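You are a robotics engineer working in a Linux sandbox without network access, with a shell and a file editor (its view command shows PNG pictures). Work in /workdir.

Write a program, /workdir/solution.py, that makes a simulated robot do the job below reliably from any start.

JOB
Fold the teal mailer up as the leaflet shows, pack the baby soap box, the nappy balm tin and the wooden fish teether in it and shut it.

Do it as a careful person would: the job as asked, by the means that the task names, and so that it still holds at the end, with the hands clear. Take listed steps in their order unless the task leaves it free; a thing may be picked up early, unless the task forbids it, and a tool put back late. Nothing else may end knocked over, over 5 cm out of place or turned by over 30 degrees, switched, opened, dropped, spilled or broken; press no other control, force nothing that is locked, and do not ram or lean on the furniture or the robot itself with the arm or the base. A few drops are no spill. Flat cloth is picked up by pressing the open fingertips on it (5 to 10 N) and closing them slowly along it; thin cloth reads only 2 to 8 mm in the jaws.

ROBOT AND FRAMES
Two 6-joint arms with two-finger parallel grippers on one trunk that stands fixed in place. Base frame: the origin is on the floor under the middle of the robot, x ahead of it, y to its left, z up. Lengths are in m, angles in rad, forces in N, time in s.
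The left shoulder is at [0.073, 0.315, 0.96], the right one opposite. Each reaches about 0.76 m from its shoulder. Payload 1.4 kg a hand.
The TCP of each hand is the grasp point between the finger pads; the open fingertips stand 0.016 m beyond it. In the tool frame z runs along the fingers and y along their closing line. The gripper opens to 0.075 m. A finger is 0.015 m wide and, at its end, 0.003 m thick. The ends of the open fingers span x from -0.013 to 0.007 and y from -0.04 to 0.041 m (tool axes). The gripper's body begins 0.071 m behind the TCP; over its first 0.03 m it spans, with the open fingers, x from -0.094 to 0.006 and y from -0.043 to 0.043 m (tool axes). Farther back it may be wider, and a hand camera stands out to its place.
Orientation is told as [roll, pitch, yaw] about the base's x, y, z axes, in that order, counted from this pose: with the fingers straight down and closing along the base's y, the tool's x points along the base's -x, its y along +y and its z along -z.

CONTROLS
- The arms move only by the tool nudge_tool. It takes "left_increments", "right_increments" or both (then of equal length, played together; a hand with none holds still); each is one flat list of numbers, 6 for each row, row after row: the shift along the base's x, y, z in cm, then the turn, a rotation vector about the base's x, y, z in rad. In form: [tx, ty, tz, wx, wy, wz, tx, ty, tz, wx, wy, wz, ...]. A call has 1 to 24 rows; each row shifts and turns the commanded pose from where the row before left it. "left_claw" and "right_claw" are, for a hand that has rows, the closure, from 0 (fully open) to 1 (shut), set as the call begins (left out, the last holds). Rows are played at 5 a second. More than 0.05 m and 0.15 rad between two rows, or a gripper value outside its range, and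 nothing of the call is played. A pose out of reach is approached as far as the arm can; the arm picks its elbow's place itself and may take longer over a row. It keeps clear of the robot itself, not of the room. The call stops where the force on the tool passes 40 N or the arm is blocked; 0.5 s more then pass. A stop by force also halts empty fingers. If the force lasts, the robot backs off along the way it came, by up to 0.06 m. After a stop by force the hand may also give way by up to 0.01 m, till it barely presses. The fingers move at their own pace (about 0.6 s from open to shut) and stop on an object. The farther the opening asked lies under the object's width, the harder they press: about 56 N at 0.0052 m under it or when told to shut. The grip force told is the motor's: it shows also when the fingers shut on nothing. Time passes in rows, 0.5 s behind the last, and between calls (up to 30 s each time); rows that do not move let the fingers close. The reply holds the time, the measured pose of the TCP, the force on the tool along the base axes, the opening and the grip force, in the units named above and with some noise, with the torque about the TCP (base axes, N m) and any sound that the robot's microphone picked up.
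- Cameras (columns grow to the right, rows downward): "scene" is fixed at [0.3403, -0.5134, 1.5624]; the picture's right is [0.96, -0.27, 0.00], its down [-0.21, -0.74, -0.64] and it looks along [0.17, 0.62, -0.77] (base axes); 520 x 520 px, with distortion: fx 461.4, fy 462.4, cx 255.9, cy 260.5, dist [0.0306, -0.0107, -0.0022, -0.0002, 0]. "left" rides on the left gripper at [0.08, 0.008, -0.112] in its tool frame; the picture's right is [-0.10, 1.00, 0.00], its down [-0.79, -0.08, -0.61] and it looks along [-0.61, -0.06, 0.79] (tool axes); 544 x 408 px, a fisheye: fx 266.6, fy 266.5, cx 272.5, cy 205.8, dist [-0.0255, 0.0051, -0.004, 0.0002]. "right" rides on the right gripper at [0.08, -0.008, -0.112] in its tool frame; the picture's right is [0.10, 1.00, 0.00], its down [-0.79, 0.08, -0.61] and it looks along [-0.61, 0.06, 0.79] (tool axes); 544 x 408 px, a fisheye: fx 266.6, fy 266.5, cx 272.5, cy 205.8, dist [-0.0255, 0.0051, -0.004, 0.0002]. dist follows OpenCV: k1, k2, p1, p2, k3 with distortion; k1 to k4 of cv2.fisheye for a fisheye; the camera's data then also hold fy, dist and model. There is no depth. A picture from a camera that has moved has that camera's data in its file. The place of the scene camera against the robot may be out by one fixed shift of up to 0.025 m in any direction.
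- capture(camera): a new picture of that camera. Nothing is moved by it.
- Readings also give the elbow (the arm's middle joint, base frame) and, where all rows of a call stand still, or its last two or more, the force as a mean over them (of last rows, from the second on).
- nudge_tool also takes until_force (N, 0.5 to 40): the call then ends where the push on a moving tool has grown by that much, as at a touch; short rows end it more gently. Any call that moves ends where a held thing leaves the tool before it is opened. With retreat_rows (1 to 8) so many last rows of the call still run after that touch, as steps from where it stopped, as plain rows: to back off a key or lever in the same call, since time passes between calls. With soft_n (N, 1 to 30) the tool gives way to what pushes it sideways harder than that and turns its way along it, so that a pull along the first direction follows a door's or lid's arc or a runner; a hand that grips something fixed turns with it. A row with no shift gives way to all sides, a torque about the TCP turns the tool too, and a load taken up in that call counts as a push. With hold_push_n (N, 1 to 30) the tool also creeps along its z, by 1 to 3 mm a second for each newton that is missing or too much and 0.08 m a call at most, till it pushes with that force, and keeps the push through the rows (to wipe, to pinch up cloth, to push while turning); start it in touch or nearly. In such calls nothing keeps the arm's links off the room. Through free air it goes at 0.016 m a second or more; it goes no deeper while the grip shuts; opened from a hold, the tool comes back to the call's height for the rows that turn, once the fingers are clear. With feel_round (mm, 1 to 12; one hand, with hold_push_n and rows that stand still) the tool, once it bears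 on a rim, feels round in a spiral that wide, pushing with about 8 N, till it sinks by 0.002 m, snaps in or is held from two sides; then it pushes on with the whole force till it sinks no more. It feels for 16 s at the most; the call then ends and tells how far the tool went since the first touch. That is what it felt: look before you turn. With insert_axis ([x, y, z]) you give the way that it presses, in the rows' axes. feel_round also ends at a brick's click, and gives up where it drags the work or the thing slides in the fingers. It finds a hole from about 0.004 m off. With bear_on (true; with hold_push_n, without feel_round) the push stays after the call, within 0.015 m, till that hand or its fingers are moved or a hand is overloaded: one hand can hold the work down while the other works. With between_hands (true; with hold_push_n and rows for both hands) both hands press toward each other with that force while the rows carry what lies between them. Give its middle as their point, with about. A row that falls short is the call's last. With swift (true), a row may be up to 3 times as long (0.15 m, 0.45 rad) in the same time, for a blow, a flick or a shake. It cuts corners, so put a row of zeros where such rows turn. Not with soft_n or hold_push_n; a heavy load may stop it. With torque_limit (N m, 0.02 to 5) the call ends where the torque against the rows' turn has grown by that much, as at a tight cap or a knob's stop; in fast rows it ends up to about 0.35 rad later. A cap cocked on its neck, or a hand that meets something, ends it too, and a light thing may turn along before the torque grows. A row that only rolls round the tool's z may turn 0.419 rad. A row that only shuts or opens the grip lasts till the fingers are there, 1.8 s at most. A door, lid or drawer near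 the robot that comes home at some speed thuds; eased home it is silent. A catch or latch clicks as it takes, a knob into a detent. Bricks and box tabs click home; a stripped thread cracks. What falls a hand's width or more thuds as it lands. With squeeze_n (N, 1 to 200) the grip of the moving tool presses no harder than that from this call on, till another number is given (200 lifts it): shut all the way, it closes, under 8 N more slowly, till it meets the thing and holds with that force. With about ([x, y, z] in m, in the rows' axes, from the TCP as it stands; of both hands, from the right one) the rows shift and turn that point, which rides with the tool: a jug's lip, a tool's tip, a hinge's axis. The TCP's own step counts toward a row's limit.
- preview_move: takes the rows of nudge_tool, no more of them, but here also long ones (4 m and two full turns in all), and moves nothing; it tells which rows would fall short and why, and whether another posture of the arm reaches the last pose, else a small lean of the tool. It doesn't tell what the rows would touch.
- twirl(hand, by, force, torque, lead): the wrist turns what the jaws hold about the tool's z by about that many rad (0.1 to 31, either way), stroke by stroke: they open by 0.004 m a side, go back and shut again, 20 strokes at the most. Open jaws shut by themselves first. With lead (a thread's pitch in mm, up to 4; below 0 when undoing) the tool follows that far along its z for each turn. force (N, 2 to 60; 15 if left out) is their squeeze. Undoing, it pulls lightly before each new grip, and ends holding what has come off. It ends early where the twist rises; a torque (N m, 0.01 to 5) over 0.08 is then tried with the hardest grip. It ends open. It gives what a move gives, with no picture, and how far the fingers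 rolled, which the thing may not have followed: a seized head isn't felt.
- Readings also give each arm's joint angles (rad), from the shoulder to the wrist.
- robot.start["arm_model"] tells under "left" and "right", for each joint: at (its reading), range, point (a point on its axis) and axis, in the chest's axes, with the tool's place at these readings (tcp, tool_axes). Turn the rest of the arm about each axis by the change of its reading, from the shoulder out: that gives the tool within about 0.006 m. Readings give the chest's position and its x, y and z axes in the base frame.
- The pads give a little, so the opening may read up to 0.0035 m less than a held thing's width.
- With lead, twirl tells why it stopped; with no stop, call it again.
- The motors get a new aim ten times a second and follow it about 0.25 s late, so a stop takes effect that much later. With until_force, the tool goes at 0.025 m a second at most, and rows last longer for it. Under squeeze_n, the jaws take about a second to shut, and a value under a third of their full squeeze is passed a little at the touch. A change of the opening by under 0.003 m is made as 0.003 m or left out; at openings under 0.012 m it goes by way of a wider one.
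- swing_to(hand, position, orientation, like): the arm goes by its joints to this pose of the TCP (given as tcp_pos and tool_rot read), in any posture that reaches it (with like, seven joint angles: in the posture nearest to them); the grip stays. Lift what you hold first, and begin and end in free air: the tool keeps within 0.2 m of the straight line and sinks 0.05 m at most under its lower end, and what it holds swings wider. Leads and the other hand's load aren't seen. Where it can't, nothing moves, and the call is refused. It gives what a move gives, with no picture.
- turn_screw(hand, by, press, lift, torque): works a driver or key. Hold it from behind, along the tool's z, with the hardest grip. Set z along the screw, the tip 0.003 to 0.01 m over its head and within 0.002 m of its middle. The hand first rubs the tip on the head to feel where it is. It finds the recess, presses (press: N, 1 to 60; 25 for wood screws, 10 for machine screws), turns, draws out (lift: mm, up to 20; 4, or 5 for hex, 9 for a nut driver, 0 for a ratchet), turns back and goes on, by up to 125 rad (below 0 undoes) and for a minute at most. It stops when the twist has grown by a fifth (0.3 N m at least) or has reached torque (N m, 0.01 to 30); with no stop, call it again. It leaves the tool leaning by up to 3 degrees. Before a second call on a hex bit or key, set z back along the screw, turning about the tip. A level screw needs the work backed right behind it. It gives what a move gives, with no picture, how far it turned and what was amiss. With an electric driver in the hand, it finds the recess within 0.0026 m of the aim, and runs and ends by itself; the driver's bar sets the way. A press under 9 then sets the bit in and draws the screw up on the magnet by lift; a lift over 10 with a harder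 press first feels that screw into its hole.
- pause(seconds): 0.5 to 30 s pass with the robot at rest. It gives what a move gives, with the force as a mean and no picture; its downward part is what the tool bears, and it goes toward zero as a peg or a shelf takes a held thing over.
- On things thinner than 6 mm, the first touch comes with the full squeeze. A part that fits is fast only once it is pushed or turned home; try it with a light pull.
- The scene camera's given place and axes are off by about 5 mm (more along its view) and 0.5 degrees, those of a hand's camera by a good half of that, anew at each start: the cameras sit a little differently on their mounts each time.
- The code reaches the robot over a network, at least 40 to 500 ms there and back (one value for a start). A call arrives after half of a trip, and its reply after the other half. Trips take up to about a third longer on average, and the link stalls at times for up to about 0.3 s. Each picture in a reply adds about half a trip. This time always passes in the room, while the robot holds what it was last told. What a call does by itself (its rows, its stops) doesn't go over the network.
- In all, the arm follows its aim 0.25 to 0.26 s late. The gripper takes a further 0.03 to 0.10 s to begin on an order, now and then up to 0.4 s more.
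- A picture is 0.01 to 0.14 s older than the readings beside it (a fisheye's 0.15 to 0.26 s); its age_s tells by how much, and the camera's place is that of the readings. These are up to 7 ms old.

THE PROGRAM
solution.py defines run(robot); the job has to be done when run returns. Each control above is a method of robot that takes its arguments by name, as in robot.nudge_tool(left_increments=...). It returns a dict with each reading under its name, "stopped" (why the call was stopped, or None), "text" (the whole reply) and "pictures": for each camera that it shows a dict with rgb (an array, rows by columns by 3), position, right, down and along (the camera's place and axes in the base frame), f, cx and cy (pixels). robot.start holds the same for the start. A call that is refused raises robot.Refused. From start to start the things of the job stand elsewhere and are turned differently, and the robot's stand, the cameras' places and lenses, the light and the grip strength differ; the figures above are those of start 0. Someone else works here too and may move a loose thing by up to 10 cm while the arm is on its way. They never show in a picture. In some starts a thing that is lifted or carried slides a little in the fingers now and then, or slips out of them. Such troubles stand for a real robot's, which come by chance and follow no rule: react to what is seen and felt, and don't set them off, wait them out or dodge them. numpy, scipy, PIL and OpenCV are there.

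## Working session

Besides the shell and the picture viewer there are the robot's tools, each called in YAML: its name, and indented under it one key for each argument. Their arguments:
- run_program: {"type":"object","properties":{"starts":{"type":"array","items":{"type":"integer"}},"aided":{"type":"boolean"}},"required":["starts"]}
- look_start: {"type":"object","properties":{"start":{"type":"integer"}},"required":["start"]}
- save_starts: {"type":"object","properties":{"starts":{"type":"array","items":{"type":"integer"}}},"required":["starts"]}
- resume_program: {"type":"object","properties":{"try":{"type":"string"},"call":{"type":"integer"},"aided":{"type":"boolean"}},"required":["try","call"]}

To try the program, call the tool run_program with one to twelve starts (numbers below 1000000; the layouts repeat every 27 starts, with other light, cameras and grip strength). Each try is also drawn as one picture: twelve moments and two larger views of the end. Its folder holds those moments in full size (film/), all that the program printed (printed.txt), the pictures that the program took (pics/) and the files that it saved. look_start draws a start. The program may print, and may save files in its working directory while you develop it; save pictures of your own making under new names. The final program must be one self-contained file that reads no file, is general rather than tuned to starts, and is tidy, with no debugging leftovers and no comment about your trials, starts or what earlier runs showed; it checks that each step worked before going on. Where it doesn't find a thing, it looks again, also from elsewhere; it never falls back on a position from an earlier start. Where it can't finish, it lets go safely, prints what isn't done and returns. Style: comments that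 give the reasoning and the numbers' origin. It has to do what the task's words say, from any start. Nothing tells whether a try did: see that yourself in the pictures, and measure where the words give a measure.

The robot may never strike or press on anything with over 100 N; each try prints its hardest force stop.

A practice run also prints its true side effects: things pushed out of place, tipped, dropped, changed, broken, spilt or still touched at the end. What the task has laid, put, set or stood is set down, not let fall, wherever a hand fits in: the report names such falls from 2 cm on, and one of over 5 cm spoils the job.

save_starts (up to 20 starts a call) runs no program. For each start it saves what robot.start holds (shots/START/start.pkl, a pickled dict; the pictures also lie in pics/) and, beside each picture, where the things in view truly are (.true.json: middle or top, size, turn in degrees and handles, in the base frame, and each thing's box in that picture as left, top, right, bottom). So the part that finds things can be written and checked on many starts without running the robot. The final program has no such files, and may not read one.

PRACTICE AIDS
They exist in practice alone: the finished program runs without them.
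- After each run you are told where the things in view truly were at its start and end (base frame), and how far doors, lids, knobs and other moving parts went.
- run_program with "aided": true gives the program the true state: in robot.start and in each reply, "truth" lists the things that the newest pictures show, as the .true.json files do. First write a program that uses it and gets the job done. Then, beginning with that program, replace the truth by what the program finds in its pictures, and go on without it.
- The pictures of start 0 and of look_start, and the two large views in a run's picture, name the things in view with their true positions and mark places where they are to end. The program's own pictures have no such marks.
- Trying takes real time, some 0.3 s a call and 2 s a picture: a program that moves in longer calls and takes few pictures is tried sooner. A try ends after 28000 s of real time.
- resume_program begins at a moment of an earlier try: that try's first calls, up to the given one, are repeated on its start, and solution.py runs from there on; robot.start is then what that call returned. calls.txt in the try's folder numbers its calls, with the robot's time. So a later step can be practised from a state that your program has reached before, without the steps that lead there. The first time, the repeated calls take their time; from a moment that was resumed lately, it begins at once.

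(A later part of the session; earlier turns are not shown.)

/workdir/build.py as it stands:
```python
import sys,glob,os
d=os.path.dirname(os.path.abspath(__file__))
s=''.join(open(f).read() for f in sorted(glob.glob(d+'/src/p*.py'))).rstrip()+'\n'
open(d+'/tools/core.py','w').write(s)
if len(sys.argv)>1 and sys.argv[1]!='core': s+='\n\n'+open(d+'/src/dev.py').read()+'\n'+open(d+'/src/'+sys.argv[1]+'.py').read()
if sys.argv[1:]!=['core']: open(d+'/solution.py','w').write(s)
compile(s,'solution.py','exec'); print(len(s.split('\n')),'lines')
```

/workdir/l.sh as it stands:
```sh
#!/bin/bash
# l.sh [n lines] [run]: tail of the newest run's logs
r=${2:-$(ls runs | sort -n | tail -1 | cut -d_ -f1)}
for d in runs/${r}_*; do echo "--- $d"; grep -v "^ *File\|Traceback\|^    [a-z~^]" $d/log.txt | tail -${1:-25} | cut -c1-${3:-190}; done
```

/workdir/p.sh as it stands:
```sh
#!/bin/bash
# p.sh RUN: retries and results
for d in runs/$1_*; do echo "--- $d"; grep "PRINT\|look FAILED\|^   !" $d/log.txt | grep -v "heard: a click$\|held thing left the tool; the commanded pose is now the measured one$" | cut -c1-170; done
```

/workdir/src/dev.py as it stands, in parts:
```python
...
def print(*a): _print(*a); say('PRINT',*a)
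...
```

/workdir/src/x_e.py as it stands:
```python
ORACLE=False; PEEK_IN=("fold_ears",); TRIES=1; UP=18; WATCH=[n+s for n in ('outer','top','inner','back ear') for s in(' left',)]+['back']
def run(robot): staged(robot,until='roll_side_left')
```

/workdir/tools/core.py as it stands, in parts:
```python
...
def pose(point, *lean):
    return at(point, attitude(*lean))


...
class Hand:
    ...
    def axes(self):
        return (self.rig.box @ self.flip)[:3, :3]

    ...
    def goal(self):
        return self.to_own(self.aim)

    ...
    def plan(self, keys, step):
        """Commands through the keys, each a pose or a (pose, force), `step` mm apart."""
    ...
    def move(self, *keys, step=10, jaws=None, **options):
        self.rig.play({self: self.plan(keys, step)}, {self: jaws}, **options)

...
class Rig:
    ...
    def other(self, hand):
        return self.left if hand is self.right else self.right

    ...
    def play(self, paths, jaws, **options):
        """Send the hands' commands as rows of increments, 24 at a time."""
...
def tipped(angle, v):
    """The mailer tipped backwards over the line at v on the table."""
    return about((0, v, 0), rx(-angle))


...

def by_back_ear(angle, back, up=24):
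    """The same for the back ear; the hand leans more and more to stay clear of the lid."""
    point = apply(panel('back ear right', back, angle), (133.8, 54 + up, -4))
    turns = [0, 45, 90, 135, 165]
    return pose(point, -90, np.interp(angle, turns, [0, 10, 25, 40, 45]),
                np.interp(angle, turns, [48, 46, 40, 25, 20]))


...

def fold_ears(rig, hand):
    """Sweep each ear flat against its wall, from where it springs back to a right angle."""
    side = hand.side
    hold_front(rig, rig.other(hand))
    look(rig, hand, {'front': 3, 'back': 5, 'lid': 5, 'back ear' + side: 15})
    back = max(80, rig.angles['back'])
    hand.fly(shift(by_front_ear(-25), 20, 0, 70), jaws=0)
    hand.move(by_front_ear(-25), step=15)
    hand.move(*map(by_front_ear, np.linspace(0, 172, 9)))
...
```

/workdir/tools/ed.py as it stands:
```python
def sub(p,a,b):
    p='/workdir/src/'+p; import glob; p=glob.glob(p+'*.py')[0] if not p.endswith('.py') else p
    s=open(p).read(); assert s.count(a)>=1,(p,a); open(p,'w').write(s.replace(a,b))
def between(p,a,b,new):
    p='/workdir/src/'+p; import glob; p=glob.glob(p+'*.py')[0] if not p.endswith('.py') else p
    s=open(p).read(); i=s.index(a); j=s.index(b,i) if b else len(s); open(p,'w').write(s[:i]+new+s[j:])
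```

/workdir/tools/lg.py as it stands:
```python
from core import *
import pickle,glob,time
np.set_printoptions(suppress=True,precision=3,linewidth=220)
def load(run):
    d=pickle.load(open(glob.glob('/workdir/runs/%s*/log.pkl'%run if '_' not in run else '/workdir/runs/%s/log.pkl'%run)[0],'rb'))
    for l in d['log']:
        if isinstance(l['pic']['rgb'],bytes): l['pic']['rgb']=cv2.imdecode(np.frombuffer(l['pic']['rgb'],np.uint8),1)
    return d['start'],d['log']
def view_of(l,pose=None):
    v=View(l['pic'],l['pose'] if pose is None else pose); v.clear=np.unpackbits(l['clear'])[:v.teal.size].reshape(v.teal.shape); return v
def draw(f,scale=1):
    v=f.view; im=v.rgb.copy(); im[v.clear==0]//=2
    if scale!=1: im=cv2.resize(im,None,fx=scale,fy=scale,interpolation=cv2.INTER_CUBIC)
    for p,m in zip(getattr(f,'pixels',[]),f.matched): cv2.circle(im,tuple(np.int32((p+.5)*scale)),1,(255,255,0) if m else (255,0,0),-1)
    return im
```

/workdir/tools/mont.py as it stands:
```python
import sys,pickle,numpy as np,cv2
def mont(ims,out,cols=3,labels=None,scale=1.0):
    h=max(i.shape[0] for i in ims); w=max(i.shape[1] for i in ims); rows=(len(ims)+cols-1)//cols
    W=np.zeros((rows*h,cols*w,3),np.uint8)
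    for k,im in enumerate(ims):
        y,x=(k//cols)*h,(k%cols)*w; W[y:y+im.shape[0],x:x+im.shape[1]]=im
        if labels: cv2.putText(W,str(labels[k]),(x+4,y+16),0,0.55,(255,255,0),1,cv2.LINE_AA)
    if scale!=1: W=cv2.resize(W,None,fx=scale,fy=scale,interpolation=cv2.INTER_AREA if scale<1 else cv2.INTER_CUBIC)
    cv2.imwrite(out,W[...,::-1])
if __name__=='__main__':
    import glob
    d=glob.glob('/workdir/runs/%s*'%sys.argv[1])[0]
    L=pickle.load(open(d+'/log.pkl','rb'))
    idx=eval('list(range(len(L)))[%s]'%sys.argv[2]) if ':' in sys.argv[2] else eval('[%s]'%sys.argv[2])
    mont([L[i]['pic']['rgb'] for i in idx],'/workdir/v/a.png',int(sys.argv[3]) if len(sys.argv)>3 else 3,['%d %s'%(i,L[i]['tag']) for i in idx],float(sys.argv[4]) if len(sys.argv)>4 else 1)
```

```bash
cd /workdir && for f in $(grep -l "fold_ears:.*back=" runs/*/log.txt | sort -t/ -k2 -n | tail -6); do echo $f; grep "fold_ears:.* l \[" $f | sed 's/fold_ears//; s/  */ /g; s/op 0.0//; s/box.*//' | head -16 | tail -12; done 2>/dev/null | cut -c1-110 | head -60
```

```text
runs/092_start13/log.txt
 #313 :1320 l [152 -72 93] lag [-1 -1 1] F [ 0 2 -1]  il=0 tl=0 ol=0 back=74 front=88 
 #315 :1321 l [131 -74 23] lag [0 1 0] F [0 1 2]  il=0 tl=0 ol=0 back=74 front=88 
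 #317 :1322 l [ 66 -40 23] lag [-1 -5 0] F [1 0 1]  il=0 tl=0 ol=0 back=74 front=88 
 #319 :1323 l [136 -22 81] lag [0 0 3] F [ 1 -1 -1]  il=0 tl=0 ol=0 back=74 front=88 
 #321 :1325 l [164 104 49] lag [-2 0 0] F [ 0 -4 1]  il=0 tl=0 ol=0 back=74 front=88 
 #323 :1326 l [123 88 18] lag [0 0 1] F [ 0 4 -2]  il=0 tl=0 ol=0 back=74 front=88 
 #325 :1327 l [66 46 23] lag [-1 4 2] F [ 1 -2 2]  il=0? tl=0 ol=0 back=72 front=88 
 #327 :1328 l [115 31 32] lag [ 1 -2 -1] F [ 0 -2 1]  il=0 tl=0 ol=0 back=72 front=88 
 #329 :1330 l [89 84 41] lag [-4 -1 4] F [ 4 5 -2]  il=0 tl=0 ol=0 back=74 front=88 
 #331 :1331 l [86 57 44] lag [-1 1 2] F [ 1 4 -1]  il=0 tl=0 ol=0 back=93 front=88 
 #333 :1332 l [86 73 44] lag [-1 1 1] F [ 1 -4 0]  il=0 tl=0 ol=0 back=81 front=89 
 #335 :1333 l [190 20 90] lag [0 0 0] F [ 0 4 -1]  il=0 tl=0 ol=0 back=81 front=88 
runs/096_start13/log.txt
 #323 :1337 l [151 -73 93] lag [0 0 1] F [0 1 0]  bel=-20? back=74 front=88 
 #325 :1338 l [131 -73 24] lag [ 0 0 -1] F [2 0 2]  bel=-20 back=74 front=88 
 #327 :1339 l [ 67 -40 22] lag [-2 -5 2] F [ 1 -2 1]  bel=-21 fel=167 back=74 front=88 
 #329 :1340 l [135 -20 82] lag [ 1 -1 1] F [0 3 0]  bel=-21 fel=87 back=74 front=88 
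 #331 :1342 l [168 99 53] lag [-2 0 0] F [ 0 -5 1]  bel=-21 fel=87? back=74 front=88 
 #333 :1343 l [128 87 21] lag [-3 -2 2] F [1 3 0]  bel=-18 fel=87 back=78 front=88 
 #335 :1344 l [62 40 15] lag [0 3 3] F [ 1 -3 2]  bel=158 fel=87 back=73 front=88 
 #337 :1345 l [86 17 72] lag [ 1 -1 1] F [ 0 0 -2]  bel=82 fel=70 back=73 front=88 
runs/123_start45/log.txt
 #353 :1497 l [136 -21 81] lag [0 0 2] F [ 0 0 -1]  bel=-19 back=74 
 #355 :1499 l [161 100 53] lag [ 0 0 -1] F [-1 -5 1]  bel=-19 back=74 
 #357 :1501 l [ 87 101 38] lag [-2 -1 2] F [ 1 6 -2]  bel=-19 back=75 
 #359 :1502 l [87 42 43] lag [-2 -4 2] F [ 0 5 -2]  bel=-7 back=112 
 #361 :1503 l [85 76 42] lag [ 0 1 -1] F [-1 -5 2]  bel=-16 back=91 
 #363 :1504 l [149 106 47] lag [ 1 -1 -2] F [0 1 0]  bel=-16 back=84 
 #365 :1507 l [123 82 26] lag [-2 0 1] F [-1 5 -2]  bel=-16 back=84 
 #367 :1508 l [68 48 27] lag [-1 -2 -2] F [ 2 -3 2]  bel=171 back=72 
 #369 :1510 l [115 26 26] lag [ 0 -1 0] F [ 0 -3 1]  bel=88 back=72 
 #371 :1517 l [127 -45 32] lag [-1 2 1] F [ 0 2 -1]  bel=88 back=72 
 #373 :1518 l [ 94 -27 33] lag [-2 0 0] F [ 0 -3 2]  bel=88 back=72 
 #375 :1519 l [159 -30 69] lag [1 0 1] F [-1 0 -2]  bel=88 back=72 
runs/124_start45/log.txt
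 #355 :1499 l [161 99 53] lag [0 1 0] F [-1 -6 1]  bel=-19 back=74 
 #357 :1500 l [122 85 20] lag [-1 0 2] F [ 1 4 -1]  bel=-19 back=74 
 #359 :1502 l [86 84 34] lag [-1 0 2] F [ 1 4 -2]  bel=-19 back=75 
 #361 :1503 l [87 45 43] lag [-2 -7 1] F [1 2 1]  bel=-3 back=104 
 #363 :1504 l [85 72 41] lag [0 1 2] F [ 0 -6 0]  bel=-15 back=80 
 #365 :1505 l [121 82 28] lag [ 0 -1 -1] F [ 0 4 -1]  bel=-16 back=80 
 #367 :1507 l [128 74 19] lag [ 1 -1 0] F [-1 5 -2]  bel=-7 back=80 
 #369 :1507 l [133 60 19] lag [ 1 -2 0] F [0 5 0]  bel=7 back=80 
 #371 :1507 l [131 44 19] lag [ 0 -3 1] F [ 0 3 -1]  bel=26 back=80 
 #373 :1507 l [122 30 20] lag [-2 -3 1] F [ 1 3 -2]  bel=51 back=80 
 #375 :1507 l [106 22 18] lag [-2 -1 2] F [ 1 2 -1]  bel=80 back=80 
 #377 :1507 l [94 21 18] lag [-2 1 2] F [ 0 3 -1]  bel=99 back=81 
```

```bash
cd /workdir && sed -n '/def hand_parts/,/^$/p' src/p*.py; cat tools/sh.py
```

```text
def hand_parts(opening):
    """Convex parts of a hand in the fingertips' frame, after the sizes given for the gripper."""
    profile = [(3, 0), (-4, 0), (-44, -44), (-96, -70), (3, -40), (3, -80), (-96, -80)]
    parts = [np.array([(x, s * (opening / 2 + t), z) for x, z in profile for t in (0, 2 - 0.31 * z)])
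             for s in (1, -1)]
    parts.append(block((-96, 8), np.linspace(-52, 52, 7), (-76, -98, -120)))
    parts.append(block((-78, -14), (-32, 0, 32), (-110, -160, -210)))
    return parts

from lg import *
from mont import mont
import sys
st,log=load(sys.argv[1]); ns=eval('[%s]'%sys.argv[2]) if ':' not in sys.argv[2] else [l['n'] for l in log if int(sys.argv[2].split(':')[0])<=l['n']<=int(sys.argv[2].split(':')[1])]
L=[l for l in log if l['n'] in ns]
mont([l['pic']['rgb'] for l in L],'../v/a.png',int(sys.argv[3]) if len(sys.argv)>3 else 3,['%d %s %s'%(l['n'],l['cam'],l['tag']) for l in L],float(sys.argv[4]) if len(sys.argv)>4 else 1)
```

```bash
cd /workdir && for s in 40 44 45; do echo $s; sed -n '/==== roll_side_left/,/==== fold_ears_right/p' runs/122_start$s/log.txt | grep "_side:\|click\|touch\|PRINT" | sed 's/[a-z]*_side//; s/  */ /g; s/lag .* F/F/; s/?//g; s/box.*//; s/ [fb]er=[-0-9]*//g; s/front=[0-9]*//; s/ [oti]r=[-0-9]*//g' | sed -n 9,27p | cut -c1-120; done
```

```text
40
 #376 :1553 l [115 -10 94] F [0 3 0] op 22.1 il=4 tl=5 ol=90 back=78 
 #378 :1554 l [ 83 -10 68] F [ 2 -2 2] op 22.0 il=26 tl=61 ol=90 back=79 
 #380 :1558 l [ 84 -10 66] F [-1 0 0] op 67.8 il=24 tl=67 ol=90 back=79 
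 #382 :1559 l [87 -9 50] F [-1 -1 2] op 67.8 il=36 tl=72 ol=90 back=79 
 #384 :1591 l [87 -9 51] F [-2 2 2] op 48.0 il=33 tl=75 ol=86 back=80 
 #387 :1591 l [ 93 -10 55] F [ 2 -1 4] op 31.3 il=31 tl=70 ol=89 back=80 
 #390 :1591 l [98 -9 56] F [4 0 4] op 19.4 il=35 tl=76 ol=90 back=81 
 #392 :1592 l [98 -9 48] F [ 5 -1 25] op 20.2 il=65 tl=78 ol=90 back=81 
 #394 :1593 l [ 95 -17 46] F [ 2 -3 0] op 31.3 il=53 tl=72 ol=86 back=82 
 #396 :1594 l [ 91 -13 11] F [-1 3 0] op 31.3 il=77 tl=81 ol=89 back=82 
 #398 :1596 l [ 95 -12 12] F [ 0 1 -2] op 23.2 il=98 tl=68 ol=89 back=82 
 #400 :1597 l [100 -11 14] F [-1 3 -4] op 13.3 il=107 tl=70 ol=90 back=82 
 #402 :1600 l [101 -12 15] F [2 0 0] op 8.9 il=111 tl=69 ol=90 back=82 
 #404 :1604 l [102 -13 8] F [ 1 0 16] op 9.0 il=106 tl=75 ol=90 back=82 
 #406 :1604 l [103 -13 7] F [ 1 -1 24] op 9.0 il=106 tl=75 ol=90 back=83 
 #410 :1607 l [109 -15 6] F [ 4 -3 4] op 25.8 il=105 tl=74 ol=90 back=83 
 #412 :1608 l [101 -15 77] F [ 0 0 -2] op 25.9 il=105 tl=74 ol=90 back=83 
 #414 :1610 l [101 -6 73] F [ 3 -4 0] op 0.0 il=105 tl=74 ol=90 back=83 
 ! 419 heard: click, click
44
 #283 :1553 l [115 -9 95] F [1 3 1] op 22.1 back=78 il=4 tl=9 ol=87 
 #285 :1554 l [81 -9 68] F [ 2 -2 4] op 22.1 back=79 il=28 tl=56 ol=90 
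 #287 :1558 l [84 -9 67] F [-2 4 0] op 68.5 back=79 il=25 tl=64 ol=90 
 #289 :1559 l [86 -9 50] F [1 0 3] op 68.5 back=79 il=37 tl=70 ol=90 
 #291 :1591 l [87 -9 50] F [-1 3 0] op 48.6 back=80 il=35 tl=74 ol=85 
 #293 :1591 l [ 96 -10 53] F [-1 2 -2] op 31.0 back=80 il=36 tl=72 ol=85 
 #295 :1591 l [ 99 -10 57] F [1 1 1] op 20.2 back=80 il=33 tl=69 ol=89 
 #298 :1592 l [100 -10 47] F [ 0 0 14] op 20.5 back=81 il=67 tl=78 ol=88 
 #300 :1593 l [ 96 -13 50] F [ 1 -3 0] op 30.7 back=81 il=51 tl=67 ol=85 
 #302 :1594 l [ 92 -10 17] F [0 1 3] op 30.7 back=82 il=78 tl=78 ol=89 
 #304 :1596 l [95 -9 18] F [1 0 1] op 24.3 back=82 il=89 tl=77 ol=90 
 #306 :1597 l [99 -9 20] F [0 0 0] op 16.2 back=82 il=103 tl=69 ol=89 
 #308 :1600 l [101 -10 21] F [1 1 0] op 9.0 back=82 il=112 tl=68 ol=90 
 #310 :1604 l [103 -11 17] F [-1 0 14] op 9.1 back=82 il=109 tl=71 ol=90 
 #312 :1604 l [104 -14 13] F [-1 -2 14] op 9.1 back=82 il=108 tl=72 ol=90 
 #314 :1604 l [105 -15 9] F [ 0 -2 12] op 9.1 back=82 il=107 tl=73 ol=90 
 #318 :1607 l [104 -14 12] F [ 0 0 -2] op 25.9 back=82 il=107 tl=72 ol=90 
 #320 :1608 l [105 -14 81] F [0 2 0] op 25.9 back=82 il=107 tl=72 ol=90 
 #322 :1610 l [104 -5 77] F [ 3 -4 0] op 0.0 back=82 il=107 tl=72 ol=90 
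45
 #386 :1553 l [115 -9 95] F [1 2 0] op 22.3 back=78 ol=88 tl=8 il=4 
 #388 :1554 l [ 82 -10 68] F [ 4 -3 3] op 22.3 back=78 ol=90 tl=64 il=20 
 #390 :1558 l [ 84 -10 66] F [-1 3 0] op 67.6 back=79 ol=90 tl=71 il=17 
 #392 :1559 l [ 86 -10 51] F [ 0 -1 4] op 67.6 back=79 ol=90 tl=74 il=31 
 #394 :1591 l [87 -9 51] F [-1 3 1] op 47.8 back=79 ol=86 tl=74 il=32 
 #397 :1591 l [ 93 -11 55] F [ 2 -1 0] op 31.3 back=79 ol=88 tl=70 il=32 
 #399 :1591 l [ 98 -11 57] F [ 3 -1 1] op 18.8 back=80 ol=90 tl=71 il=34 
 #402 :1592 l [98 -9 51] F [ 7 0 25] op 19.1 back=80 ol=91 tl=74 il=65 
 #404 :1593 l [ 93 -17 48] F [ 2 -1 -2] op 30.7 back=81 ol=88 tl=68 il=53 
 #406 :1594 l [ 91 -12 15] F [ 1 -1 4] op 30.7 back=82 ol=90 tl=75 il=81 
 #408 :1596 l [ 95 -11 15] F [ 0 2 -4] op 21.2 back=82 ol=90 tl=75 il=92 
 #410 :1597 l [ 98 -11 17] F [-2 3 -4] op 13.9 back=82 ol=90 tl=69 il=106 
 #412 :1600 l [101 -12 17] F [1 1 0] op 9.0 back=82 ol=90 tl=68 il=112 
 #414 :1604 l [103 -13 14] F [ 2 -1 16] op 8.7 back=82 ol=90 tl=68 il=112 
 #416 :1604 l [103 -13 11] F [ 1 -2 18] op 8.7 back=82 ol=90 tl=69 il=111 
 #418 :1604 l [104 -14 8] F [ 1 -3 15] op 8.7 back=82 ol=90 tl=70 il=110 
 #422 :1607 l [100 -14 9] F [ 1 -1 -1] op 25.8 back=82 ol=89 tl=66 il=102 
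 #424 :1608 l [ 98 -15 79] F [ 0 0 -2] op 25.8 back=81 ol=52 tl=43 il=66 
 #426 :1610 l [99 -7 76] F [ 3 -4 0] op 0.0 back=81 ol=52 tl=43 il=66 
```

```bash
cd /workdir && for r in 118 119 120 121 122; do for d in runs/${r}_*; do [ -f $d/log.txt ] && echo "$d $(grep -m1 'look raise_side left' $d/log.txt | grep -o 'back [0-9]*/[0-9]*') fails=$(grep -c 'PRINT roll_side: the left' $d/log.txt) rfails=$(grep -c 'PRINT roll_side: the right' $d/log.txt)"; done; done
```

```text
runs/118_start27 back 80/80 fails=0 rfails=0
runs/118_start28 back 80/80 fails=0 rfails=0
runs/118_start29 back 79/79 fails=0 rfails=0
runs/118_start30 back 80/80 fails=0 rfails=0
runs/118_start31  fails=0 rfails=0
runs/118_start32 back 83/84 fails=0 rfails=0
runs/120_start30  fails=0 rfails=0
runs/121_start31 back 79/80 fails=0 rfails=0
runs/121_start33 back 79/80 fails=0 rfails=0
runs/121_start34 back 79/79 fails=0 rfails=0
runs/121_start35 back 82/82 fails=0 rfails=0
runs/121_start36 back 80/80 fails=0 rfails=0
runs/121_start37 back 79/80 fails=0 rfails=0
runs/121_start38 back 81/81 fails=0 rfails=0
runs/121_start39 back 78/79 fails=0 rfails=0
runs/122_start40 back 78/78 fails=0 rfails=0
runs/122_start41 back 81/82 fails=0 rfails=0
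runs/122_start42 back 81/81 fails=0 rfails=0
runs/122_start43 back 80/80 fails=0 rfails=0
runs/122_start44 back 79/78 fails=0 rfails=0
runs/122_start45 back 78/78 fails=4 rfails=0
runs/122_start46 back 46/80 fails=0 rfails=0
runs/122_start47 back 81/80 fails=0 rfails=0
```

```bash
cd /workdir && for d in runs/118_* runs/121_* runs/122_*; do for s in left right; do sed -n "/==== roll_side_$s/,/==== [fp]/p" $d/log.txt | grep "roll_side:\|click\|PRINT" | python3 -c "
import sys,re
c='$s'[0]; out=[]; seen=False
for l in sys.stdin:
    if 'click' in l or 'PRINT' in l: out.append('CLICK' if 'click' in l else 'FAIL'); break
    m=re.search(r'op (\S+)',l); t=re.search(' t'+c+r'=(\d+)',l); b=re.search(r'back=(\d+)',l)
    if m and t and b:
        if float(m[1])<12 or seen: seen=True; out.append('%s/%s'%(t[1],b[1]) if float(m[1])<12 and float(m[1])>1 else '.')
print('$d'[5:],c,' '.join(out),end='   |  ')
"; done; echo; done
```

```text
118_start27 l 69/84 78/84 CLICK   |  118_start27 r CLICK   |  
118_start28 l 69/84 CLICK   |  118_start28 r 71/88 73/88 74/88 . . . CLICK   |  
118_start29 l 77/84 79/84 CLICK   |  118_start29 r CLICK   |  
118_start30 l 69/85 CLICK   |  118_start30 r 71/88 73/88 75/88 . . . CLICK   |  
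118_start31 l    |  118_start31 r    |  
118_start32 l 69/86 CLICK   |  118_start32 r CLICK   |  
121_start31 l 69/84 76/84 CLICK   |  121_start31 r CLICK   |  
121_start33 l 70/85 76/85 CLICK   |  121_start33 r CLICK   |  
121_start34 l 70/84 72/84 75/84 77/84 . . . CLICK   |  121_start34 r 70/88 72/88 . FAIL   |  
121_start35 l 69/86 CLICK   |  121_start35 r 75/89 . . . CLICK   |  
121_start36 l 69/86 CLICK   |  121_start36 r 78/88 . . . CLICK   |  
121_start37 l FAIL   |  121_start37 r 69/89 72/89 76/89 79/89 . . . CLICK   |  
121_start38 l 70/86 CLICK   |  121_start38 r 70/88 71/88 73/88 75/88 . . . CLICK   |  
121_start39 l 69/83 76/83 78/83 . . . CLICK   |  121_start39 r CLICK   |  
122_start40 l 69/82 75/82 75/83 . . . CLICK   |  122_start40 r 69/88 CLICK   |  
122_start41 l 69/86 CLICK   |  122_start41 r 69/88 CLICK   |  
122_start42 l 70/86 CLICK   |  122_start42 r 69/88 74/88 77/88 CLICK   |  
122_start43 l 70/86 CLICK   |  122_start43 r 69/88 74/88 77/88 CLICK   |  
122_start44 l 68/82 71/82 72/82 73/82 . . . CLICK   |  122_start44 r 72/89 CLICK   |  
122_start45 l 68/82 68/82 69/82 70/82 . . . . FAIL   |  122_start45 r    |  
122_start46 l 69/85 CLICK   |  122_start46 r 69/88 CLICK   |  
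122_start47 l 69/86 CLICK   |  122_start47 r 70/88 73/88 76/88 CLICK   |  
```

```bash
cd /workdir && ./p.sh 121 | head -40; python3 - <<'E'
import sys; sys.path.insert(0,'tools')
from ed import *
between('p6',"    hand.move(behind, step=15)\n    if rig.angles['back'] < 86","    # An ear that the hand has brushed",'''    hand.move(behind, step=15)
    hand.move(*[by_back_ear(a, min(88, back + 4)) for a in np.linspace(-25, 172, 11)],
              (by_back_ear(172, min(88, back + 4)), (0, 2 * (back > 86), 0)))
    hand.move(*[by_back_ear(a, back) for a in (130, 100, 70)], step=15)
    if back < 86:  # the wall has been pushed over a little: set it up again from behind
        hand.move(*[pose(p, -90, 0, 60) for p in ((135, 45, 40), (135, 85, 40), (85, 83, 45))], step=15)
        for f in (3, 5, 7, 10):
            hand.move(pose((85, 62, 46), -90, 0, 60), (pose((85, 58, 46), -90, 0, 60), (0, -f, 0)), step=6)
            hand.move(pose((85, 74, 45), -90, 0, 60), step=3)
        hand.move(pose((140, 78, 55), -90, 0, 60), step=15)
''')
E
python3 build.py x_e
```

```text
--- runs/121_start31
PRINT park: a move was stopped (stopped in row 1 (right hand): the held thing left the tool; the commanded pose is now the measured one); trying again
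   ! 209 right hand out of reach, approached as far as the arm can: row 1 (row 1: the arm can't take that pose from this posture; short by 0.0 m and 0.052 rad)
   ! 321 heard: click, click
PRINT ok 688
--- runs/121_start33
   ! 345 heard: click, click
   ! 451 heard: click, click
PRINT ok 710
--- runs/121_start34
   ! 322 heard: click, click
   ! 426 stopped in row 1 (left hand): the force on the tool passed its limit at 40 N (the readings are from after the stop); the commanded pose is now the measured one
PRINT roll_side: a move was stopped (stopped in row 1 (left hand): the force on the tool passed its limit at 40 N (the readings are from after the stop); the commanded po
   ! 510 heard: click, click
PRINT shut_lid: a wing has caught on a side wall; trying again
PRINT shut_lid: a wing has caught on a side wall; trying again
PRINT shut_lid: a wing has caught on a side wall; trying again
PRINT ok 893
--- runs/121_start35
   ! 351 heard: click, click
   ! 477 heard: click, click
PRINT ok 731
--- runs/121_start36
PRINT lift_wing: the lid wing has not come up; trying again
   ! 340 heard: click, click
   ! 469 heard: click, click
PRINT ok 714
--- runs/121_start37
   ! 75 stopped in row 7 (left hand): the force on the tool passed its limit at 46 N (the readings are from after the stop); the commanded pose is now the measured one
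PRINT park: a move was stopped (stopped in row 7 (left hand): the force on the tool passed its limit at 46 N (the readings are from after the stop); the commanded pose is
   ! 325 stopped in row 1 (right hand): the force on the tool passed its limit at 41 N (the readings are from after the stop); the commanded pose is now the measured one
PRINT roll_side: a move was stopped (stopped in row 1 (right hand): the force on the tool passed its limit at 41 N (the readings are from after the stop); the commanded p
   ! 409 heard: click, click
   ! 525 heard: click, click
PRINT ok 768
--- runs/121_start38
   ! 311 heard: click, click
   ! 438 heard: click, click
PRINT ok 682
--- runs/121_start39
2131 lines
```

resume_program:
  try: "122_start45"
  call: 341
  aided: true

```text
start 45: the program ran to its end; ended at 524 s after 51 calls; force stops 0; side effects: gift mailer front is still touched; picture: runs/125_start45/film.png
truly, at the start (base frame, m): teal mailer middle [0.563, 0.039, 0.741], turned 81.0 degrees; baby soap box middle [0.508, 0.395, 0.749], turned -120.0 degrees; teal mailer inside top [0.559, 0.039, 0.743], turned 81.0 degrees; nappy balm tin middle [0.363, 0.484, 0.749], turned -72.0 degrees; wooden fish teether middle [0.442, -0.382, 0.749], turned 17.0 degrees; teal mailer left lid wing middle [0.383, -0.049, 0.741], turned to 0.0 degrees (shut 90.0, open 0.0); teal mailer tuck flap middle [0.323, 0.075, 0.741], turned to -0.0 degrees (shut 90.0, open 0.0); teal mailer lid middle [0.4, 0.063, 0.741], turned to -0.0 degrees (shut 90.0, open 0.0); teal mailer left back ear middle [0.464, -0.071, 0.741], turned to 0.0 degrees (shut 90.0, open 0.0); teal mailer back wall middle [0.48, 0.051, 0.741], turned to -0.0 degrees (shut 90.0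, open 0.0); teal mailer right lid wing middle [0.416, 0.175, 0.741], turned to 0.0 degrees (shut 90.0, open 0.0); teal mailer left outer wall middle [0.543, -0.092, 0.741], turned to -0.0 degrees (shut 90.0, open 0.0); teal mailer left wall top middle [0.538, -0.124, 0.741], turned to 0.0 degrees (shut 90.0, open 0.0); teal mailer left inner wall middle [0.534, -0.156, 0.741], turned to 0.0 degrees (shut 90.0, open 0.0); teal mailer right back ear middle [0.5, 0.173, 0.741], turned to 0.0 degrees (shut 90.0, open 0.0); teal mailer left front ear middle [0.625, -0.096, 0.741], turned to -0.0 degrees (shut 90.0, open 0.0)
truly, at the end (base frame, m): teal mailer middle [0.412, -0.002, 0.741], turned -90.0 degrees; baby soap box middle [0.508, 0.395, 0.749], turned -120.0 degrees; teal mailer inside top [0.416, -0.002, 0.743], turned -90.0 degrees; wooden fish teether middle [0.442, -0.382, 0.749], turned 17.0 degrees; teal mailer front wall middle [0.358, -0.002, 0.77], turned to 89.9 degrees (shut 90.0, open 0.0); teal mailer right front ear middle [0.358, -0.125, 0.769], turned to 0.2 degrees (shut 90.0, open 0.0); teal mailer right outer wall middle [0.412, -0.134, 0.742], turned to 0.6 degrees (shut 90.0, open 0.0); teal mailer left front ear middle [0.382, 0.102, 0.769], turned to 82.0 degrees (shut 90.0, open 0.0); teal mailer left wall top middle [0.413, 0.163, 0.742], turned to -0.0 degrees (shut 90.0, open 0.0); teal mailer left inner wall middle [0.413, 0.195, 0.742], turned to -0.0 degrees (shut 90.0, open 0.0); teal mailer back wall middle [0.473, -0.002, 0.77], turned to 77.0 degrees (shut 90.0, open 0.0); teal mailer left back ear middle [0.45, 0.099, 0.774], turned to 86.9 degrees (shut 90.0, open 0.0); teal mailer left outer wall middle [0.413, 0.131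, 0.742], turned to 0.0 degrees (shut 90.0, open 0.0); teal mailer left lid wing middle [0.512, 0.111, 0.84], turned to 1.3 degrees (shut 90.0, open 0.0); teal mailer right wall top middle [0.412, -0.167, 0.742], turned to 0.0 degrees (shut 90.0, open 0.0); teal mailer right back ear middle [0.48, -0.124, 0.767], turned to -18.5 degrees (shut 90.0, open 0.0)
truly, parts that move: teal mailer left lid wing turns from 90 (shut) to 0 (open) degrees: 0 at the start, 0 to 1.6 on the way, 1.3 at the end; teal mailer tuck flap turns from 90 (shut) to 0 (open) degrees: -0 at the start, -0 to -0 on the way, -0 at the end; teal mailer lid turns from 90 (shut) to 0 (open) degrees: -0 at the start, -26 to -0 on the way, -25.1 at the end; teal mailer left back ear turns from 90 (shut) to 0 (open) degrees: 0 at the start, -18.8 to 167.9 on the way, 86.9 at the end; teal mailer back wall turns from 90 (shut) to 0 (open) degrees: -0 at the start, -0 to 92.6 on the way, 77 at the end; teal mailer right lid wing turns from 90 (shut) to 0 (open) degrees: 0 at the start, 0 to 14.8 on the way, 14.8 at the end; teal mailer left outer wall turns from 90 (shut) to 0 (open) degrees: -0 at the start, -0 to 0.1 on the way, 0 at the end; teal mailer left wall top turns from 90 (shut) to 0 (open) degrees: 0 at the start, 0 to 0 on the way, -0 at the end
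ok 392
```

```bash
cd /workdir && ./l.sh 20
```

```text
--- runs/125_start45
  #355 fold_ears:1499 l [161  99  53] lag [ 0  1 -1] F [-1 -6  1] op 0.0 bel=-19 back=74 box(1 -3 -0.5)
  #357 fold_ears:1500 l [122  85  20] lag [-1  0  2] F [0 4 0] op 0.0 bel=-19 back=74 box(1 -3 -0.5)
  #359 fold_ears:1501 l [67 45 24] lag [0 3 2] F [ 1 -2  2] op 0.0 bel=168 back=72 box(1 -4 -0.5)
  #361 fold_ears:1503 l [115  30  31] lag [ 0 -2  0] F [ 0 -3  2] op 0.0 bel=87 back=72 box(1 -4 -0.5)
  #363 fold_ears:1505 l [89 85 41] lag [-4 -2  4] F [ 3  6 -3] op 0.0 bel=87 back=73 box(3 -3 -1.1)
  #365 fold_ears:1507 l [87 57 44] lag [-2  1  2] F [ 1  7 -1] op 0.0 bel=87 back=93 box(3 -4 -1.0)
  #367 fold_ears:1508 l [86 73 43] lag [-1  1  2] F [-1 -4  0] op 0.0 bel=87 back=79 box(3 -3 -1.0)
  #369 fold_ears:1507 l [86 55 43] lag [-1  3  3] F [3 7 0] op 0.0 bel=87 back=93 box(3 -5 -0.3)
  #371 fold_ears:1508 l [86 74 43] lag [-1  0  2] F [ 0  2 -2] op 0.0 bel=87 back=79 box(3 -4 -1.0)
  #373 fold_ears:1507 l [87 52 43] lag [-2  6  3] F [ 2  8 -2] op 0.0 bel=87 back=93 box(3 -7 0.1)
  #375 fold_ears:1508 l [86 73 42] lag [-1  1  3] F [ 0 -4  0] op 0.0 bel=87 back=79 box(4 -6 -0.8)
  #377 fold_ears:1507 l [86 46 44] lag [-1 12  2] F [3 8 0] op 0.0 bel=87 back=93 box(4 -12 0.4)
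  #379 fold_ears:1508 l [86 73 43] lag [-1  1  2] F [-1 -3 -1] op 0.0 bel=87 back=77 box(5 -10 -1.0)
  #381 fold_ears:1509 l [140  77  54] lag [0 1 1] F [-2 -5  2] op 0.0 bel=87 back=77 box(5 -10 -1.0)
  #383 fold_ears:1511 l [126 -43  32] lag [0 0 1] F [ 0  3 -2] op 0.0 bel=87 back=77 box(5 -10 -1.0)
  #385 fold_ears:1512 l [ 93 -25  33] lag [-1 -2  0] F [ 1 -3  1] op 0.0 bel=87 back=77 box(5 -10 -1.0)
  #387 fold_ears:1513 l [159 -30  68] lag [1 0 2] F [-1  0 -2] op 0.0 bel=87 back=77 box(5 -10 -1.0)
#390 look fold_ears left 289/310 err (0 2 0.1) moved (5 -8 -0.9) front 87/90 back 79/77 lid -28/-25? fel 79/82 bel 86/87 | off:  
==== roll_side_left at call 392, t=524, real 68
PRINT ok 392
```

```bash
cd /workdir && python3 - <<'E'
import sys; sys.path.insert(0,'tools')
from ed import *
sub('p6','''def by_back_ear(angle, back, up=24):''','''def by_back_ear(angle, back, up=24, out=34):''')
sub('p6','''(133.8, 54 + up, -4))''','''(99.8 + out, 54 + up, -4))''')
between('p6',"    if back < 86:  # the wall has been pushed over","    # An ear that the hand has brushed",'''    if back < 86:  # the wall has been pushed over a little: set it up again from behind
        hand.move(by_back_ear(70, 80, 24, 68), by_back_ear(115, 80, 24, 68), by_back_ear(125, 80, 24, 38), step=15)
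        for a in ((90, 60, 30), (0,), (-30,)):
            hand.move(*[by_back_ear(x + 22, 76, 24, 38) for x in a])
        hand.move(by_back_ear(20, 76, 24, 38), by_back_ear(60, 76, 24, 38))
        hand.move(by_back_ear(60, 76, 24, 70), by_back_ear(20, 76, 24, 70), by_back_ear(-20, 76, 24, 70), step=15)
        hand.move(pose((125, 88, 32), -90, 0, 60), pose((88, 85, 36), -90, 0, 65), step=15)
        hand.move(*map(behind_back, (75, 95, 115)), step=6)
        hand.move(*map(behind_back, (95, 78)), step=8)
        hand.move(by_back_ear(-30, 88, 26), step=15)
        for a in ((0, 30, 60), (90,), (105,), (112,)):
            hand.move(*[by_back_ear(x, 90) for x in a])
        hand.move(*[by_back_ear(a, 88) for a in (90, 70)], step=15)
''')
E
python3 build.py x_e
```

```text
2138 lines
```

resume_program:
  try: "122_start45"
  call: 341
  aided: true

```text
start 45: the program ran to its end; ended at 532 s after 63 calls; force stops 0; side effects: gift mailer front is still touched; picture: runs/126_start45/film.png
truly, at the start (base frame, m): teal mailer middle [0.563, 0.039, 0.741], turned 81.0 degrees; baby soap box middle [0.508, 0.395, 0.749], turned -120.0 degrees; teal mailer inside top [0.559, 0.039, 0.743], turned 81.0 degrees; nappy balm tin middle [0.363, 0.484, 0.749], turned -72.0 degrees; wooden fish teether middle [0.442, -0.382, 0.749], turned 17.0 degrees; teal mailer left lid wing middle [0.383, -0.049, 0.741], turned to 0.0 degrees (shut 90.0, open 0.0); teal mailer tuck flap middle [0.323, 0.075, 0.741], turned to -0.0 degrees (shut 90.0, open 0.0); teal mailer lid middle [0.4, 0.063, 0.741], turned to -0.0 degrees (shut 90.0, open 0.0); teal mailer left back ear middle [0.464, -0.071, 0.741], turned to 0.0 degrees (shut 90.0, open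 0.0); teal mailer back wall middle [0.48, 0.051, 0.741], turned to -0.0 degrees (shut 90.0, open 0.0); teal mailer right lid wing middle [0.416, 0.175, 0.741], turned to 0.0 degrees (shut 90.0, open 0.0); teal mailer left outer wall middle [0.543, -0.092, 0.741], turned to -0.0 degrees (shut 90.0, open 0.0); teal mailer left wall top middle [0.538, -0.124, 0.741], turned to 0.0 degrees (shut 90.0, open 0.0); teal mailer left inner wall middle [0.534, -0.156, 0.741], turned to 0.0 degrees (shut 90.0, open 0.0); teal mailer right back ear middle [0.5, 0.173, 0.741], turned to 0.0 degrees (shut 90.0, open 0.0); teal mailer left front ear middle [0.625, -0.096, 0.741], turned to -0.0 degrees (shut 90.0, open 0.0)
truly, at the end (base frame, m): teal mailer middle [0.418, 0.0, 0.741], turned -90.0 degrees; baby soap box middle [0.508, 0.395, 0.749], turned -120.0 degrees; teal mailer inside top [0.422, 0.0, 0.743], turned -90.0 degrees; wooden fish teether middle [0.442, -0.382, 0.749], turned 17.0 degrees; teal mailer front wall middle [0.363, 0.0, 0.77], turned to 88.5 degrees (shut 90.0, open 0.0); teal mailer right front ear middle [0.363, -0.124, 0.769], turned to 0.2 degrees (shut 90.0, open 0.0); teal mailer right outer wall middle [0.418, -0.132, 0.742], turned to 0.6 degrees (shut 90.0, open 0.0); teal mailer left front ear middle [0.386, 0.103, 0.77], turned to 81.7 degrees (shut 90.0, open 0.0); teal mailer left wall top middle [0.417, 0.165, 0.742], turned to 0.5 degrees (shut 90.0, open 0.0); teal mailer left inner wall middle [0.417, 0.197, 0.742], turned to -0.0 degrees (shut 90.0, open 0.0); teal mailer back wall middle [0.477, 0.0, 0.77], turned to 78.7 degrees (shut 90.0, open 0.0); teal mailer left back ear middle [0.465, 0.12, 0.771], turned to 31.7 degrees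 (shut 90.0, open 0.0); teal mailer left outer wall middle [0.417, 0.133, 0.741], turned to 0.0 degrees (shut 90.0, open 0.0); teal mailer left lid wing middle [0.514, 0.114, 0.841], turned to 1.3 degrees (shut 90.0, open 0.0); teal mailer right wall top middle [0.418, -0.165, 0.742], turned to 0.0 degrees (shut 90.0, open 0.0); teal mailer right back ear middle [0.485, -0.122, 0.767], turned to -18.2 degrees (shut 90.0, open 0.0)
truly, parts that move: teal mailer left lid wing turns from 90 (shut) to 0 (open) degrees: 0 at the start, 0 to 2.1 on the way, 1.3 at the end; teal mailer tuck flap turns from 90 (shut) to 0 (open) degrees: -0 at the start, -0 to -0 on the way, -0 at the end; teal mailer lid turns from 90 (shut) to 0 (open) degrees: -0 at the start, -26 to -0 on the way, -25.3 at the end; teal mailer left back ear turns from 90 (shut) to 0 (open) degrees: 0 at the start, -18.9 to 166.7 on the way, 31.7 at the end; teal mailer back wall turns from 90 (shut) to 0 (open) degrees: -0 at the start, -0 to 103.2 on the way, 78.7 at the end; teal mailer right lid wing turns from 90 (shut) to 0 (open) degrees: 0 at the start, 0 to 14.8 on the way, 14.8 at the end; teal mailer left outer wall turns from 90 (shut) to 0 (open) degrees: -0 at the start, -0.5 to 0.1 on the way, 0 at the end; teal mailer left wall top turns from 90 (shut) to 0 (open) degrees: 0 at the start, 0 to 0.5 on the way, 0.5 at the end
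FAILED in fold_ears_left 401 Failed('a left ear has not stayed folded')
```

```bash
cd /workdir && ./l.sh 24
```

```text
--- runs/126_start45
  #359 fold_ears:1501 l [68 44 23] lag [-1  4  3] F [ 2 -2  1] op 0.0 bel=167 back=72 box(1 -4 -0.5)
  #361 fold_ears:1503 l [115  30  30] lag [ 0 -1  0] F [ 0 -3  1] op 0.0 bel=86 back=72 box(1 -4 -0.5)
  #363 fold_ears:1505 l [81 24 30] lag [1 2 0] F [ 0 -3  2] op 0.0 bel=83 back=72 box(1 -4 -0.5)
  #365 fold_ears:1507 l [126  34  33] lag [ 1 -1 -1] F [ 0 -2  1] op 0.0 bel=12 back=72 box(1 -4 -0.5)
  #367 fold_ears:1507 l [136  49  28] lag [ 1  1 -1] F [-2 -4  1] op 0.0 bel=-8 back=72 box(2 -4 -0.5)
  #369 fold_ears:1507 l [136  63  25] lag [ 1  5 -2] F [ 1 -6  3] op 0.0 bel=-19 back=60 box(2 -4 -0.8) tilt 2
  #371 fold_ears:1508 l [122  30  31] lag [0 0 1] F [ 1  3 -2] op 0.0 bel=11 back=71 box(2 -4 -0.6)
  #373 fold_ears:1509 l [164  87  17] lag [0 0 1] F [ 0 -6  2] op 0.0 bel=11 back=71 box(2 -4 -0.6)
  #375 fold_ears:1510 l [89 86 32] lag [-1 -1  4] F [ 1  4 -1] op 0.0 bel=11 back=71 box(2 -4 -0.6)
  #377 fold_ears:1511 l [86 48 44] lag [ -1 -10   1] F [1 6 1] op 0.0 bel=12 back=103 box(2 -4 -0.4)
  #379 fold_ears:1512 l [85 68 44] lag [0 0 2] F [ 0 -4  0] op 0.0 bel=12 back=85 box(3 -4 -0.7)
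  #381 fold_ears:1513 l [126  75  28] lag [ 1  0 -1] F [ 0 -5  2] op 0.0 bel=12 back=84 box(3 -4 -0.7)
  #383 fold_ears:1515 l [121  28  25] lag [-1 -1  0] F [ 0  3 -2] op 0.0 bel=55 back=84 box(3 -4 -0.8)
  #385 fold_ears:1515 l [105  21  24] lag [-1 -1  2] F [ 0  2 -3] op 0.0 bel=82 back=84 box(3 -4 -0.8)
  #387 fold_ears:1515 l [96 20 22] lag [-1  0  3] F [0 2 0] op 0.0 bel=97 back=84 box(3 -4 -0.8)
  #389 fold_ears:1515 l [93 21 23] lag [-2  0  3] F [ 0  3 -2] op 0.0 bel=102 back=84 box(3 -4 -0.8)
  #391 fold_ears:1516 l [116  27  26] lag [-1 -3  0] F [ 0 -3  2] op 0.0 bel=65 back=79 box(3 -4 -0.8)
  #393 fold_ears:1518 l [126 -43  32] lag [0 0 1] F [ 0  2 -2] op 0.0 bel=32 back=79 box(3 -4 -0.8)
  #395 fold_ears:1519 l [ 93 -26  32] lag [-1 -1  1] F [ 0 -4  1] op 0.0 bel=32 back=79 box(3 -4 -0.8)
  #397 fold_ears:1520 l [158 -30  69] lag [2 0 1] F [-1  0 -2] op 0.0 bel=32 back=79 box(3 -4 -0.6)
#400 look fold_ears left 268/285 err (0 1 -0.2) moved (3 -3 -0.7) front 86/88 back 80/79 lid -27/-25? fel 79/82 bel 33/32 | off:  
<run_path>.Failed: a left ear has not stayed folded

PRINT FAILED in fold_ears_left 401 Failed('a left ear has not stayed folded')
```

```bash
cd /workdir && for d in runs/118_* runs/121_* runs/122_*; do echo "$d $(grep -m1 'tipped' $d/log.txt | grep -o 'tilt [0-9/]*\|back=[0-9]*\|ber=[-0-9]*' | tr '\n' ' ') | $(grep -m1 'look raise_front left' $d/log.txt | grep -o 'back [0-9/]*\|ber [-0-9/]*\|lid [-0-9/]*'| tr '\n' ' ') | $(grep -m1 'look raise_side left' $d/log.txt | grep -o 'back [0-9]*/[0-9]*')"; done
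```

```text
runs/118_start27 tilt 37/38 back=75 ber=-32  | back 76/75 lid -30/-28 ber -23/-18  | back 80/80
runs/118_start28 tilt 38/39 ber=-30 back=73  | back 76/74 lid -29/-25 ber -26/-18  | back 80/80
runs/118_start29 tilt 37/38 ber=-31 back=74  | back 76/74 lid -30/-27 ber -24/-18  | back 79/79
runs/118_start30 tilt 36/37 back=74 ber=-32  | back 77/75 lid -28/-27 ber -23/-18  | back 80/80
runs/118_start31  |  | 
runs/118_start32 tilt 38/39 ber=-32 back=76  | back 77/75 lid -31/-28 ber -25/-18  | back 83/84
runs/121_start31 tilt 37/38 back=74 ber=-31  | back 76/74 lid -30/-27 ber -25/-18  | back 79/80
runs/121_start33 tilt 37/37 ber=-32 back=76  | back 85/74 lid -28/-27 ber -24/-18  | back 79/80
runs/121_start34 tilt 37/38 ber=-31 back=73  | back 77/74 lid -31/-26 ber -27/-18  | back 79/79
runs/121_start35 tilt 37/38 ber=-32 back=76  | back 77/75 lid -30/-28 ber -25/-18  | back 82/82
runs/121_start36 tilt 37/38 ber=-32 back=76  | back 80/78 lid -30/-27 ber -24/-19  | back 80/80
runs/121_start37 tilt 37/37 ber=-31 back=74  | back 77/73 lid -30/-26 ber -21/-18  | back 79/80
runs/121_start38 tilt 37/38 back=75 ber=-31  | back 77/75 lid -30/-27 ber -25/-18  | back 81/81
runs/121_start39 tilt 37/38 back=74 ber=-30  | back 76/73 lid -30/-26 ber -22/-18  | back 78/79
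runs/122_start40 tilt 37/38 back=74 ber=-30  | back 76/74 lid -29/-26 ber -23/-18  | back 78/78
runs/122_start41 tilt 38/38 ber=-33 back=77  | back 80/79 lid -27/-27 ber -25/-19  | back 81/82
runs/122_start42 tilt 37/38 ber=-32 back=76  | back 77/75 lid -29/-27 ber -23/-18  | back 81/81
runs/122_start43 tilt 36/38 back=77 ber=-32  | back 77/75 lid -31/-28 ber -24/-18  | back 80/80
runs/122_start44 tilt 37/38 ber=-31 back=75  | back 78/74 lid -30/-27 ber -22/-18  | back 79/78
runs/122_start45 tilt 38/38 back=74 ber=-30  | back 78/74 lid -29/-26 ber -21/-18  | back 78/78
runs/122_start46 tilt 38/39 ber=-29 back=75  | back 83/74 lid 28/-28 ber -21/-18  | back 46/80
runs/122_start47 tilt 36/37 back=76 ber=-32  | back 81/79 lid -30/-28 ber -21/-19  | back 81/80
```

```bash
cd /workdir && python3 - <<'E'
import sys; sys.path.insert(0,'tools')
from ed import *
sub('p6','''def by_back_ear(angle, back, up=24, out=34):''','''def by_back_ear(angle, back, up=24):''')
sub('p6','''(99.8 + out, 54 + up, -4))''','''(133.8, 54 + up, -4))''')
between('p6',"    hand.move(behind, step=15)\n    hand.move(*[by_back_ear(a, min","    # An ear that the hand has brushed",'''    hand.move(behind, step=15)
    hand.move(pose((125, 88, 34), -90, 0, 60), pose((88, 85, 34), -90, 0, 65), step=15)
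    hand.move(*map(behind_back, (75, 100, 122)), step=6)
    hand.move(*map(behind_back, (100, 80)), step=8)
    hand.move(by_back_ear(-35, 88, 26), step=15)
    hand.move(*[by_back_ear(a, 88) for a in (0, 30, 60, 90)])
    holder = rig.other(hand)
    held, push, T = holder.goal(), holder.axes().T @ holder.push, tipped(PITCH, 54)
    rig.play({holder: holder.plan([(T @ held, (0, 0, 0))], 6), hand: hand.plan([T @ by_back_ear(90, 88)], 6)}, {})
    for a in ((110, 130), (150,), (172,)):
        hand.move(*[T @ by_back_ear(x, 88) for x in a])
    hand.move(*[T @ by_back_ear(a, 88) for a in (130, 100, 70)], step=15)
    holder.move((held, push), step=6)
''')
E
sed -i 's/UP=18/PITCH=12/' src/x_e.py; python3 build.py x_e
```

```text
2134 lines
```

resume_program:
  try: "122_start45"
  call: 341
  aided: true

```text
start 45: the program ran to its end; ended at 518 s after 49 calls; force stops 0; side effects: gift mailer front is still touched; picture: runs/127_start45/film.png
truly, at the start (base frame, m): teal mailer middle [0.563, 0.039, 0.741], turned 81.0 degrees; baby soap box middle [0.508, 0.395, 0.749], turned -120.0 degrees; teal mailer inside top [0.559, 0.039, 0.743], turned 81.0 degrees; nappy balm tin middle [0.363, 0.484, 0.749], turned -72.0 degrees; wooden fish teether middle [0.442, -0.382, 0.749], turned 17.0 degrees; teal mailer left lid wing middle [0.383, -0.049, 0.741], turned to 0.0 degrees (shut 90.0, open 0.0); teal mailer tuck flap middle [0.323, 0.075, 0.741], turned to -0.0 degrees (shut 90.0, open 0.0); teal mailer lid middle [0.4, 0.063, 0.741], turned to -0.0 degrees (shut 90.0, open 0.0); teal mailer left back ear middle [0.464, -0.071, 0.741], turned to 0.0 degrees (shut 90.0, open 0.0); teal mailer back wall middle [0.48, 0.051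, 0.741], turned to -0.0 degrees (shut 90.0, open 0.0); teal mailer right lid wing middle [0.416, 0.175, 0.741], turned to 0.0 degrees (shut 90.0, open 0.0); teal mailer left outer wall middle [0.543, -0.092, 0.741], turned to -0.0 degrees (shut 90.0, open 0.0); teal mailer left wall top middle [0.538, -0.124, 0.741], turned to 0.0 degrees (shut 90.0, open 0.0); teal mailer left inner wall middle [0.534, -0.156, 0.741], turned to 0.0 degrees (shut 90.0, open 0.0); teal mailer right back ear middle [0.5, 0.173, 0.741], turned to 0.0 degrees (shut 90.0, open 0.0); teal mailer left front ear middle [0.625, -0.096, 0.741], turned to -0.0 degrees (shut 90.0, open 0.0)
truly, at the end (base frame, m): teal mailer middle [0.413, -0.003, 0.742], turned -90.0 degrees; baby soap box middle [0.508, 0.395, 0.749], turned -120.0 degrees; teal mailer inside top [0.417, -0.003, 0.743], turned -90.0 degrees; wooden fish teether middle [0.442, -0.382, 0.749], turned 17.0 degrees; teal mailer front wall middle [0.359, -0.003, 0.77], turned to 89.8 degrees (shut 90.0, open 0.0); teal mailer right front ear middle [0.359, -0.127, 0.769], turned to 0.2 degrees (shut 90.0, open 0.0); teal mailer right outer wall middle [0.413, -0.136, 0.742], turned to 0.6 degrees (shut 90.0, open 0.0); teal mailer left inner wall middle [0.414, 0.193, 0.743], turned to -0.0 degrees (shut 90.0, open 0.0); teal mailer left wall top middle [0.414, 0.162, 0.742], turned to 0.0 degrees (shut 90.0, open 0.0); teal mailer left front ear middle [0.383, 0.1, 0.769], turned to 81.6 degrees (shut 90.0, open 0.0); teal mailer left back ear middle [0.455, 0.102, 0.775], turned to 77.6 degrees (shut 90.0, open 0.0); teal mailer back wall middle [0.477, -0.004, 0.769], turned to 71.6 degrees (shut 90.0, open 0.0); teal mailer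 left outer wall middle [0.414, 0.129, 0.742], turned to 0.9 degrees (shut 90.0, open 0.0); teal mailer right wall top middle [0.413, -0.168, 0.742], turned to 0.0 degrees (shut 90.0, open 0.0); teal mailer left lid wing middle [0.521, 0.109, 0.836], turned to 1.4 degrees (shut 90.0, open 0.0); teal mailer right back ear middle [0.482, -0.126, 0.765], turned to -17.9 degrees (shut 90.0, open 0.0)
truly, parts that move: teal mailer left lid wing turns from 90 (shut) to 0 (open) degrees: 0 at the start, -1.3 to 1.5 on the way, 1.4 at the end; teal mailer tuck flap turns from 90 (shut) to 0 (open) degrees: -0 at the start, -0 to -0 on the way, -0 at the end; teal mailer lid turns from 90 (shut) to 0 (open) degrees: -0 at the start, -28.6 to -0 on the way, -23.7 at the end; teal mailer left back ear turns from 90 (shut) to 0 (open) degrees: 0 at the start, -18.8 to 152.7 on the way, 77.6 at the end; teal mailer back wall turns from 90 (shut) to 0 (open) degrees: -0 at the start, -0 to 112.3 on the way, 71.6 at the end; teal mailer right lid wing turns from 90 (shut) to 0 (open) degrees: 0 at the start, 0 to 14.8 on the way, 14.8 at the end; teal mailer left outer wall turns from 90 (shut) to 0 (open) degrees: -0 at the start, -0 to 1.3 on the way, 0.9 at the end; teal mailer left wall top turns from 90 (shut) to 0 (open) degrees: 0 at the start, 0 to 0 on the way, 0 at the end
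ok 390
```

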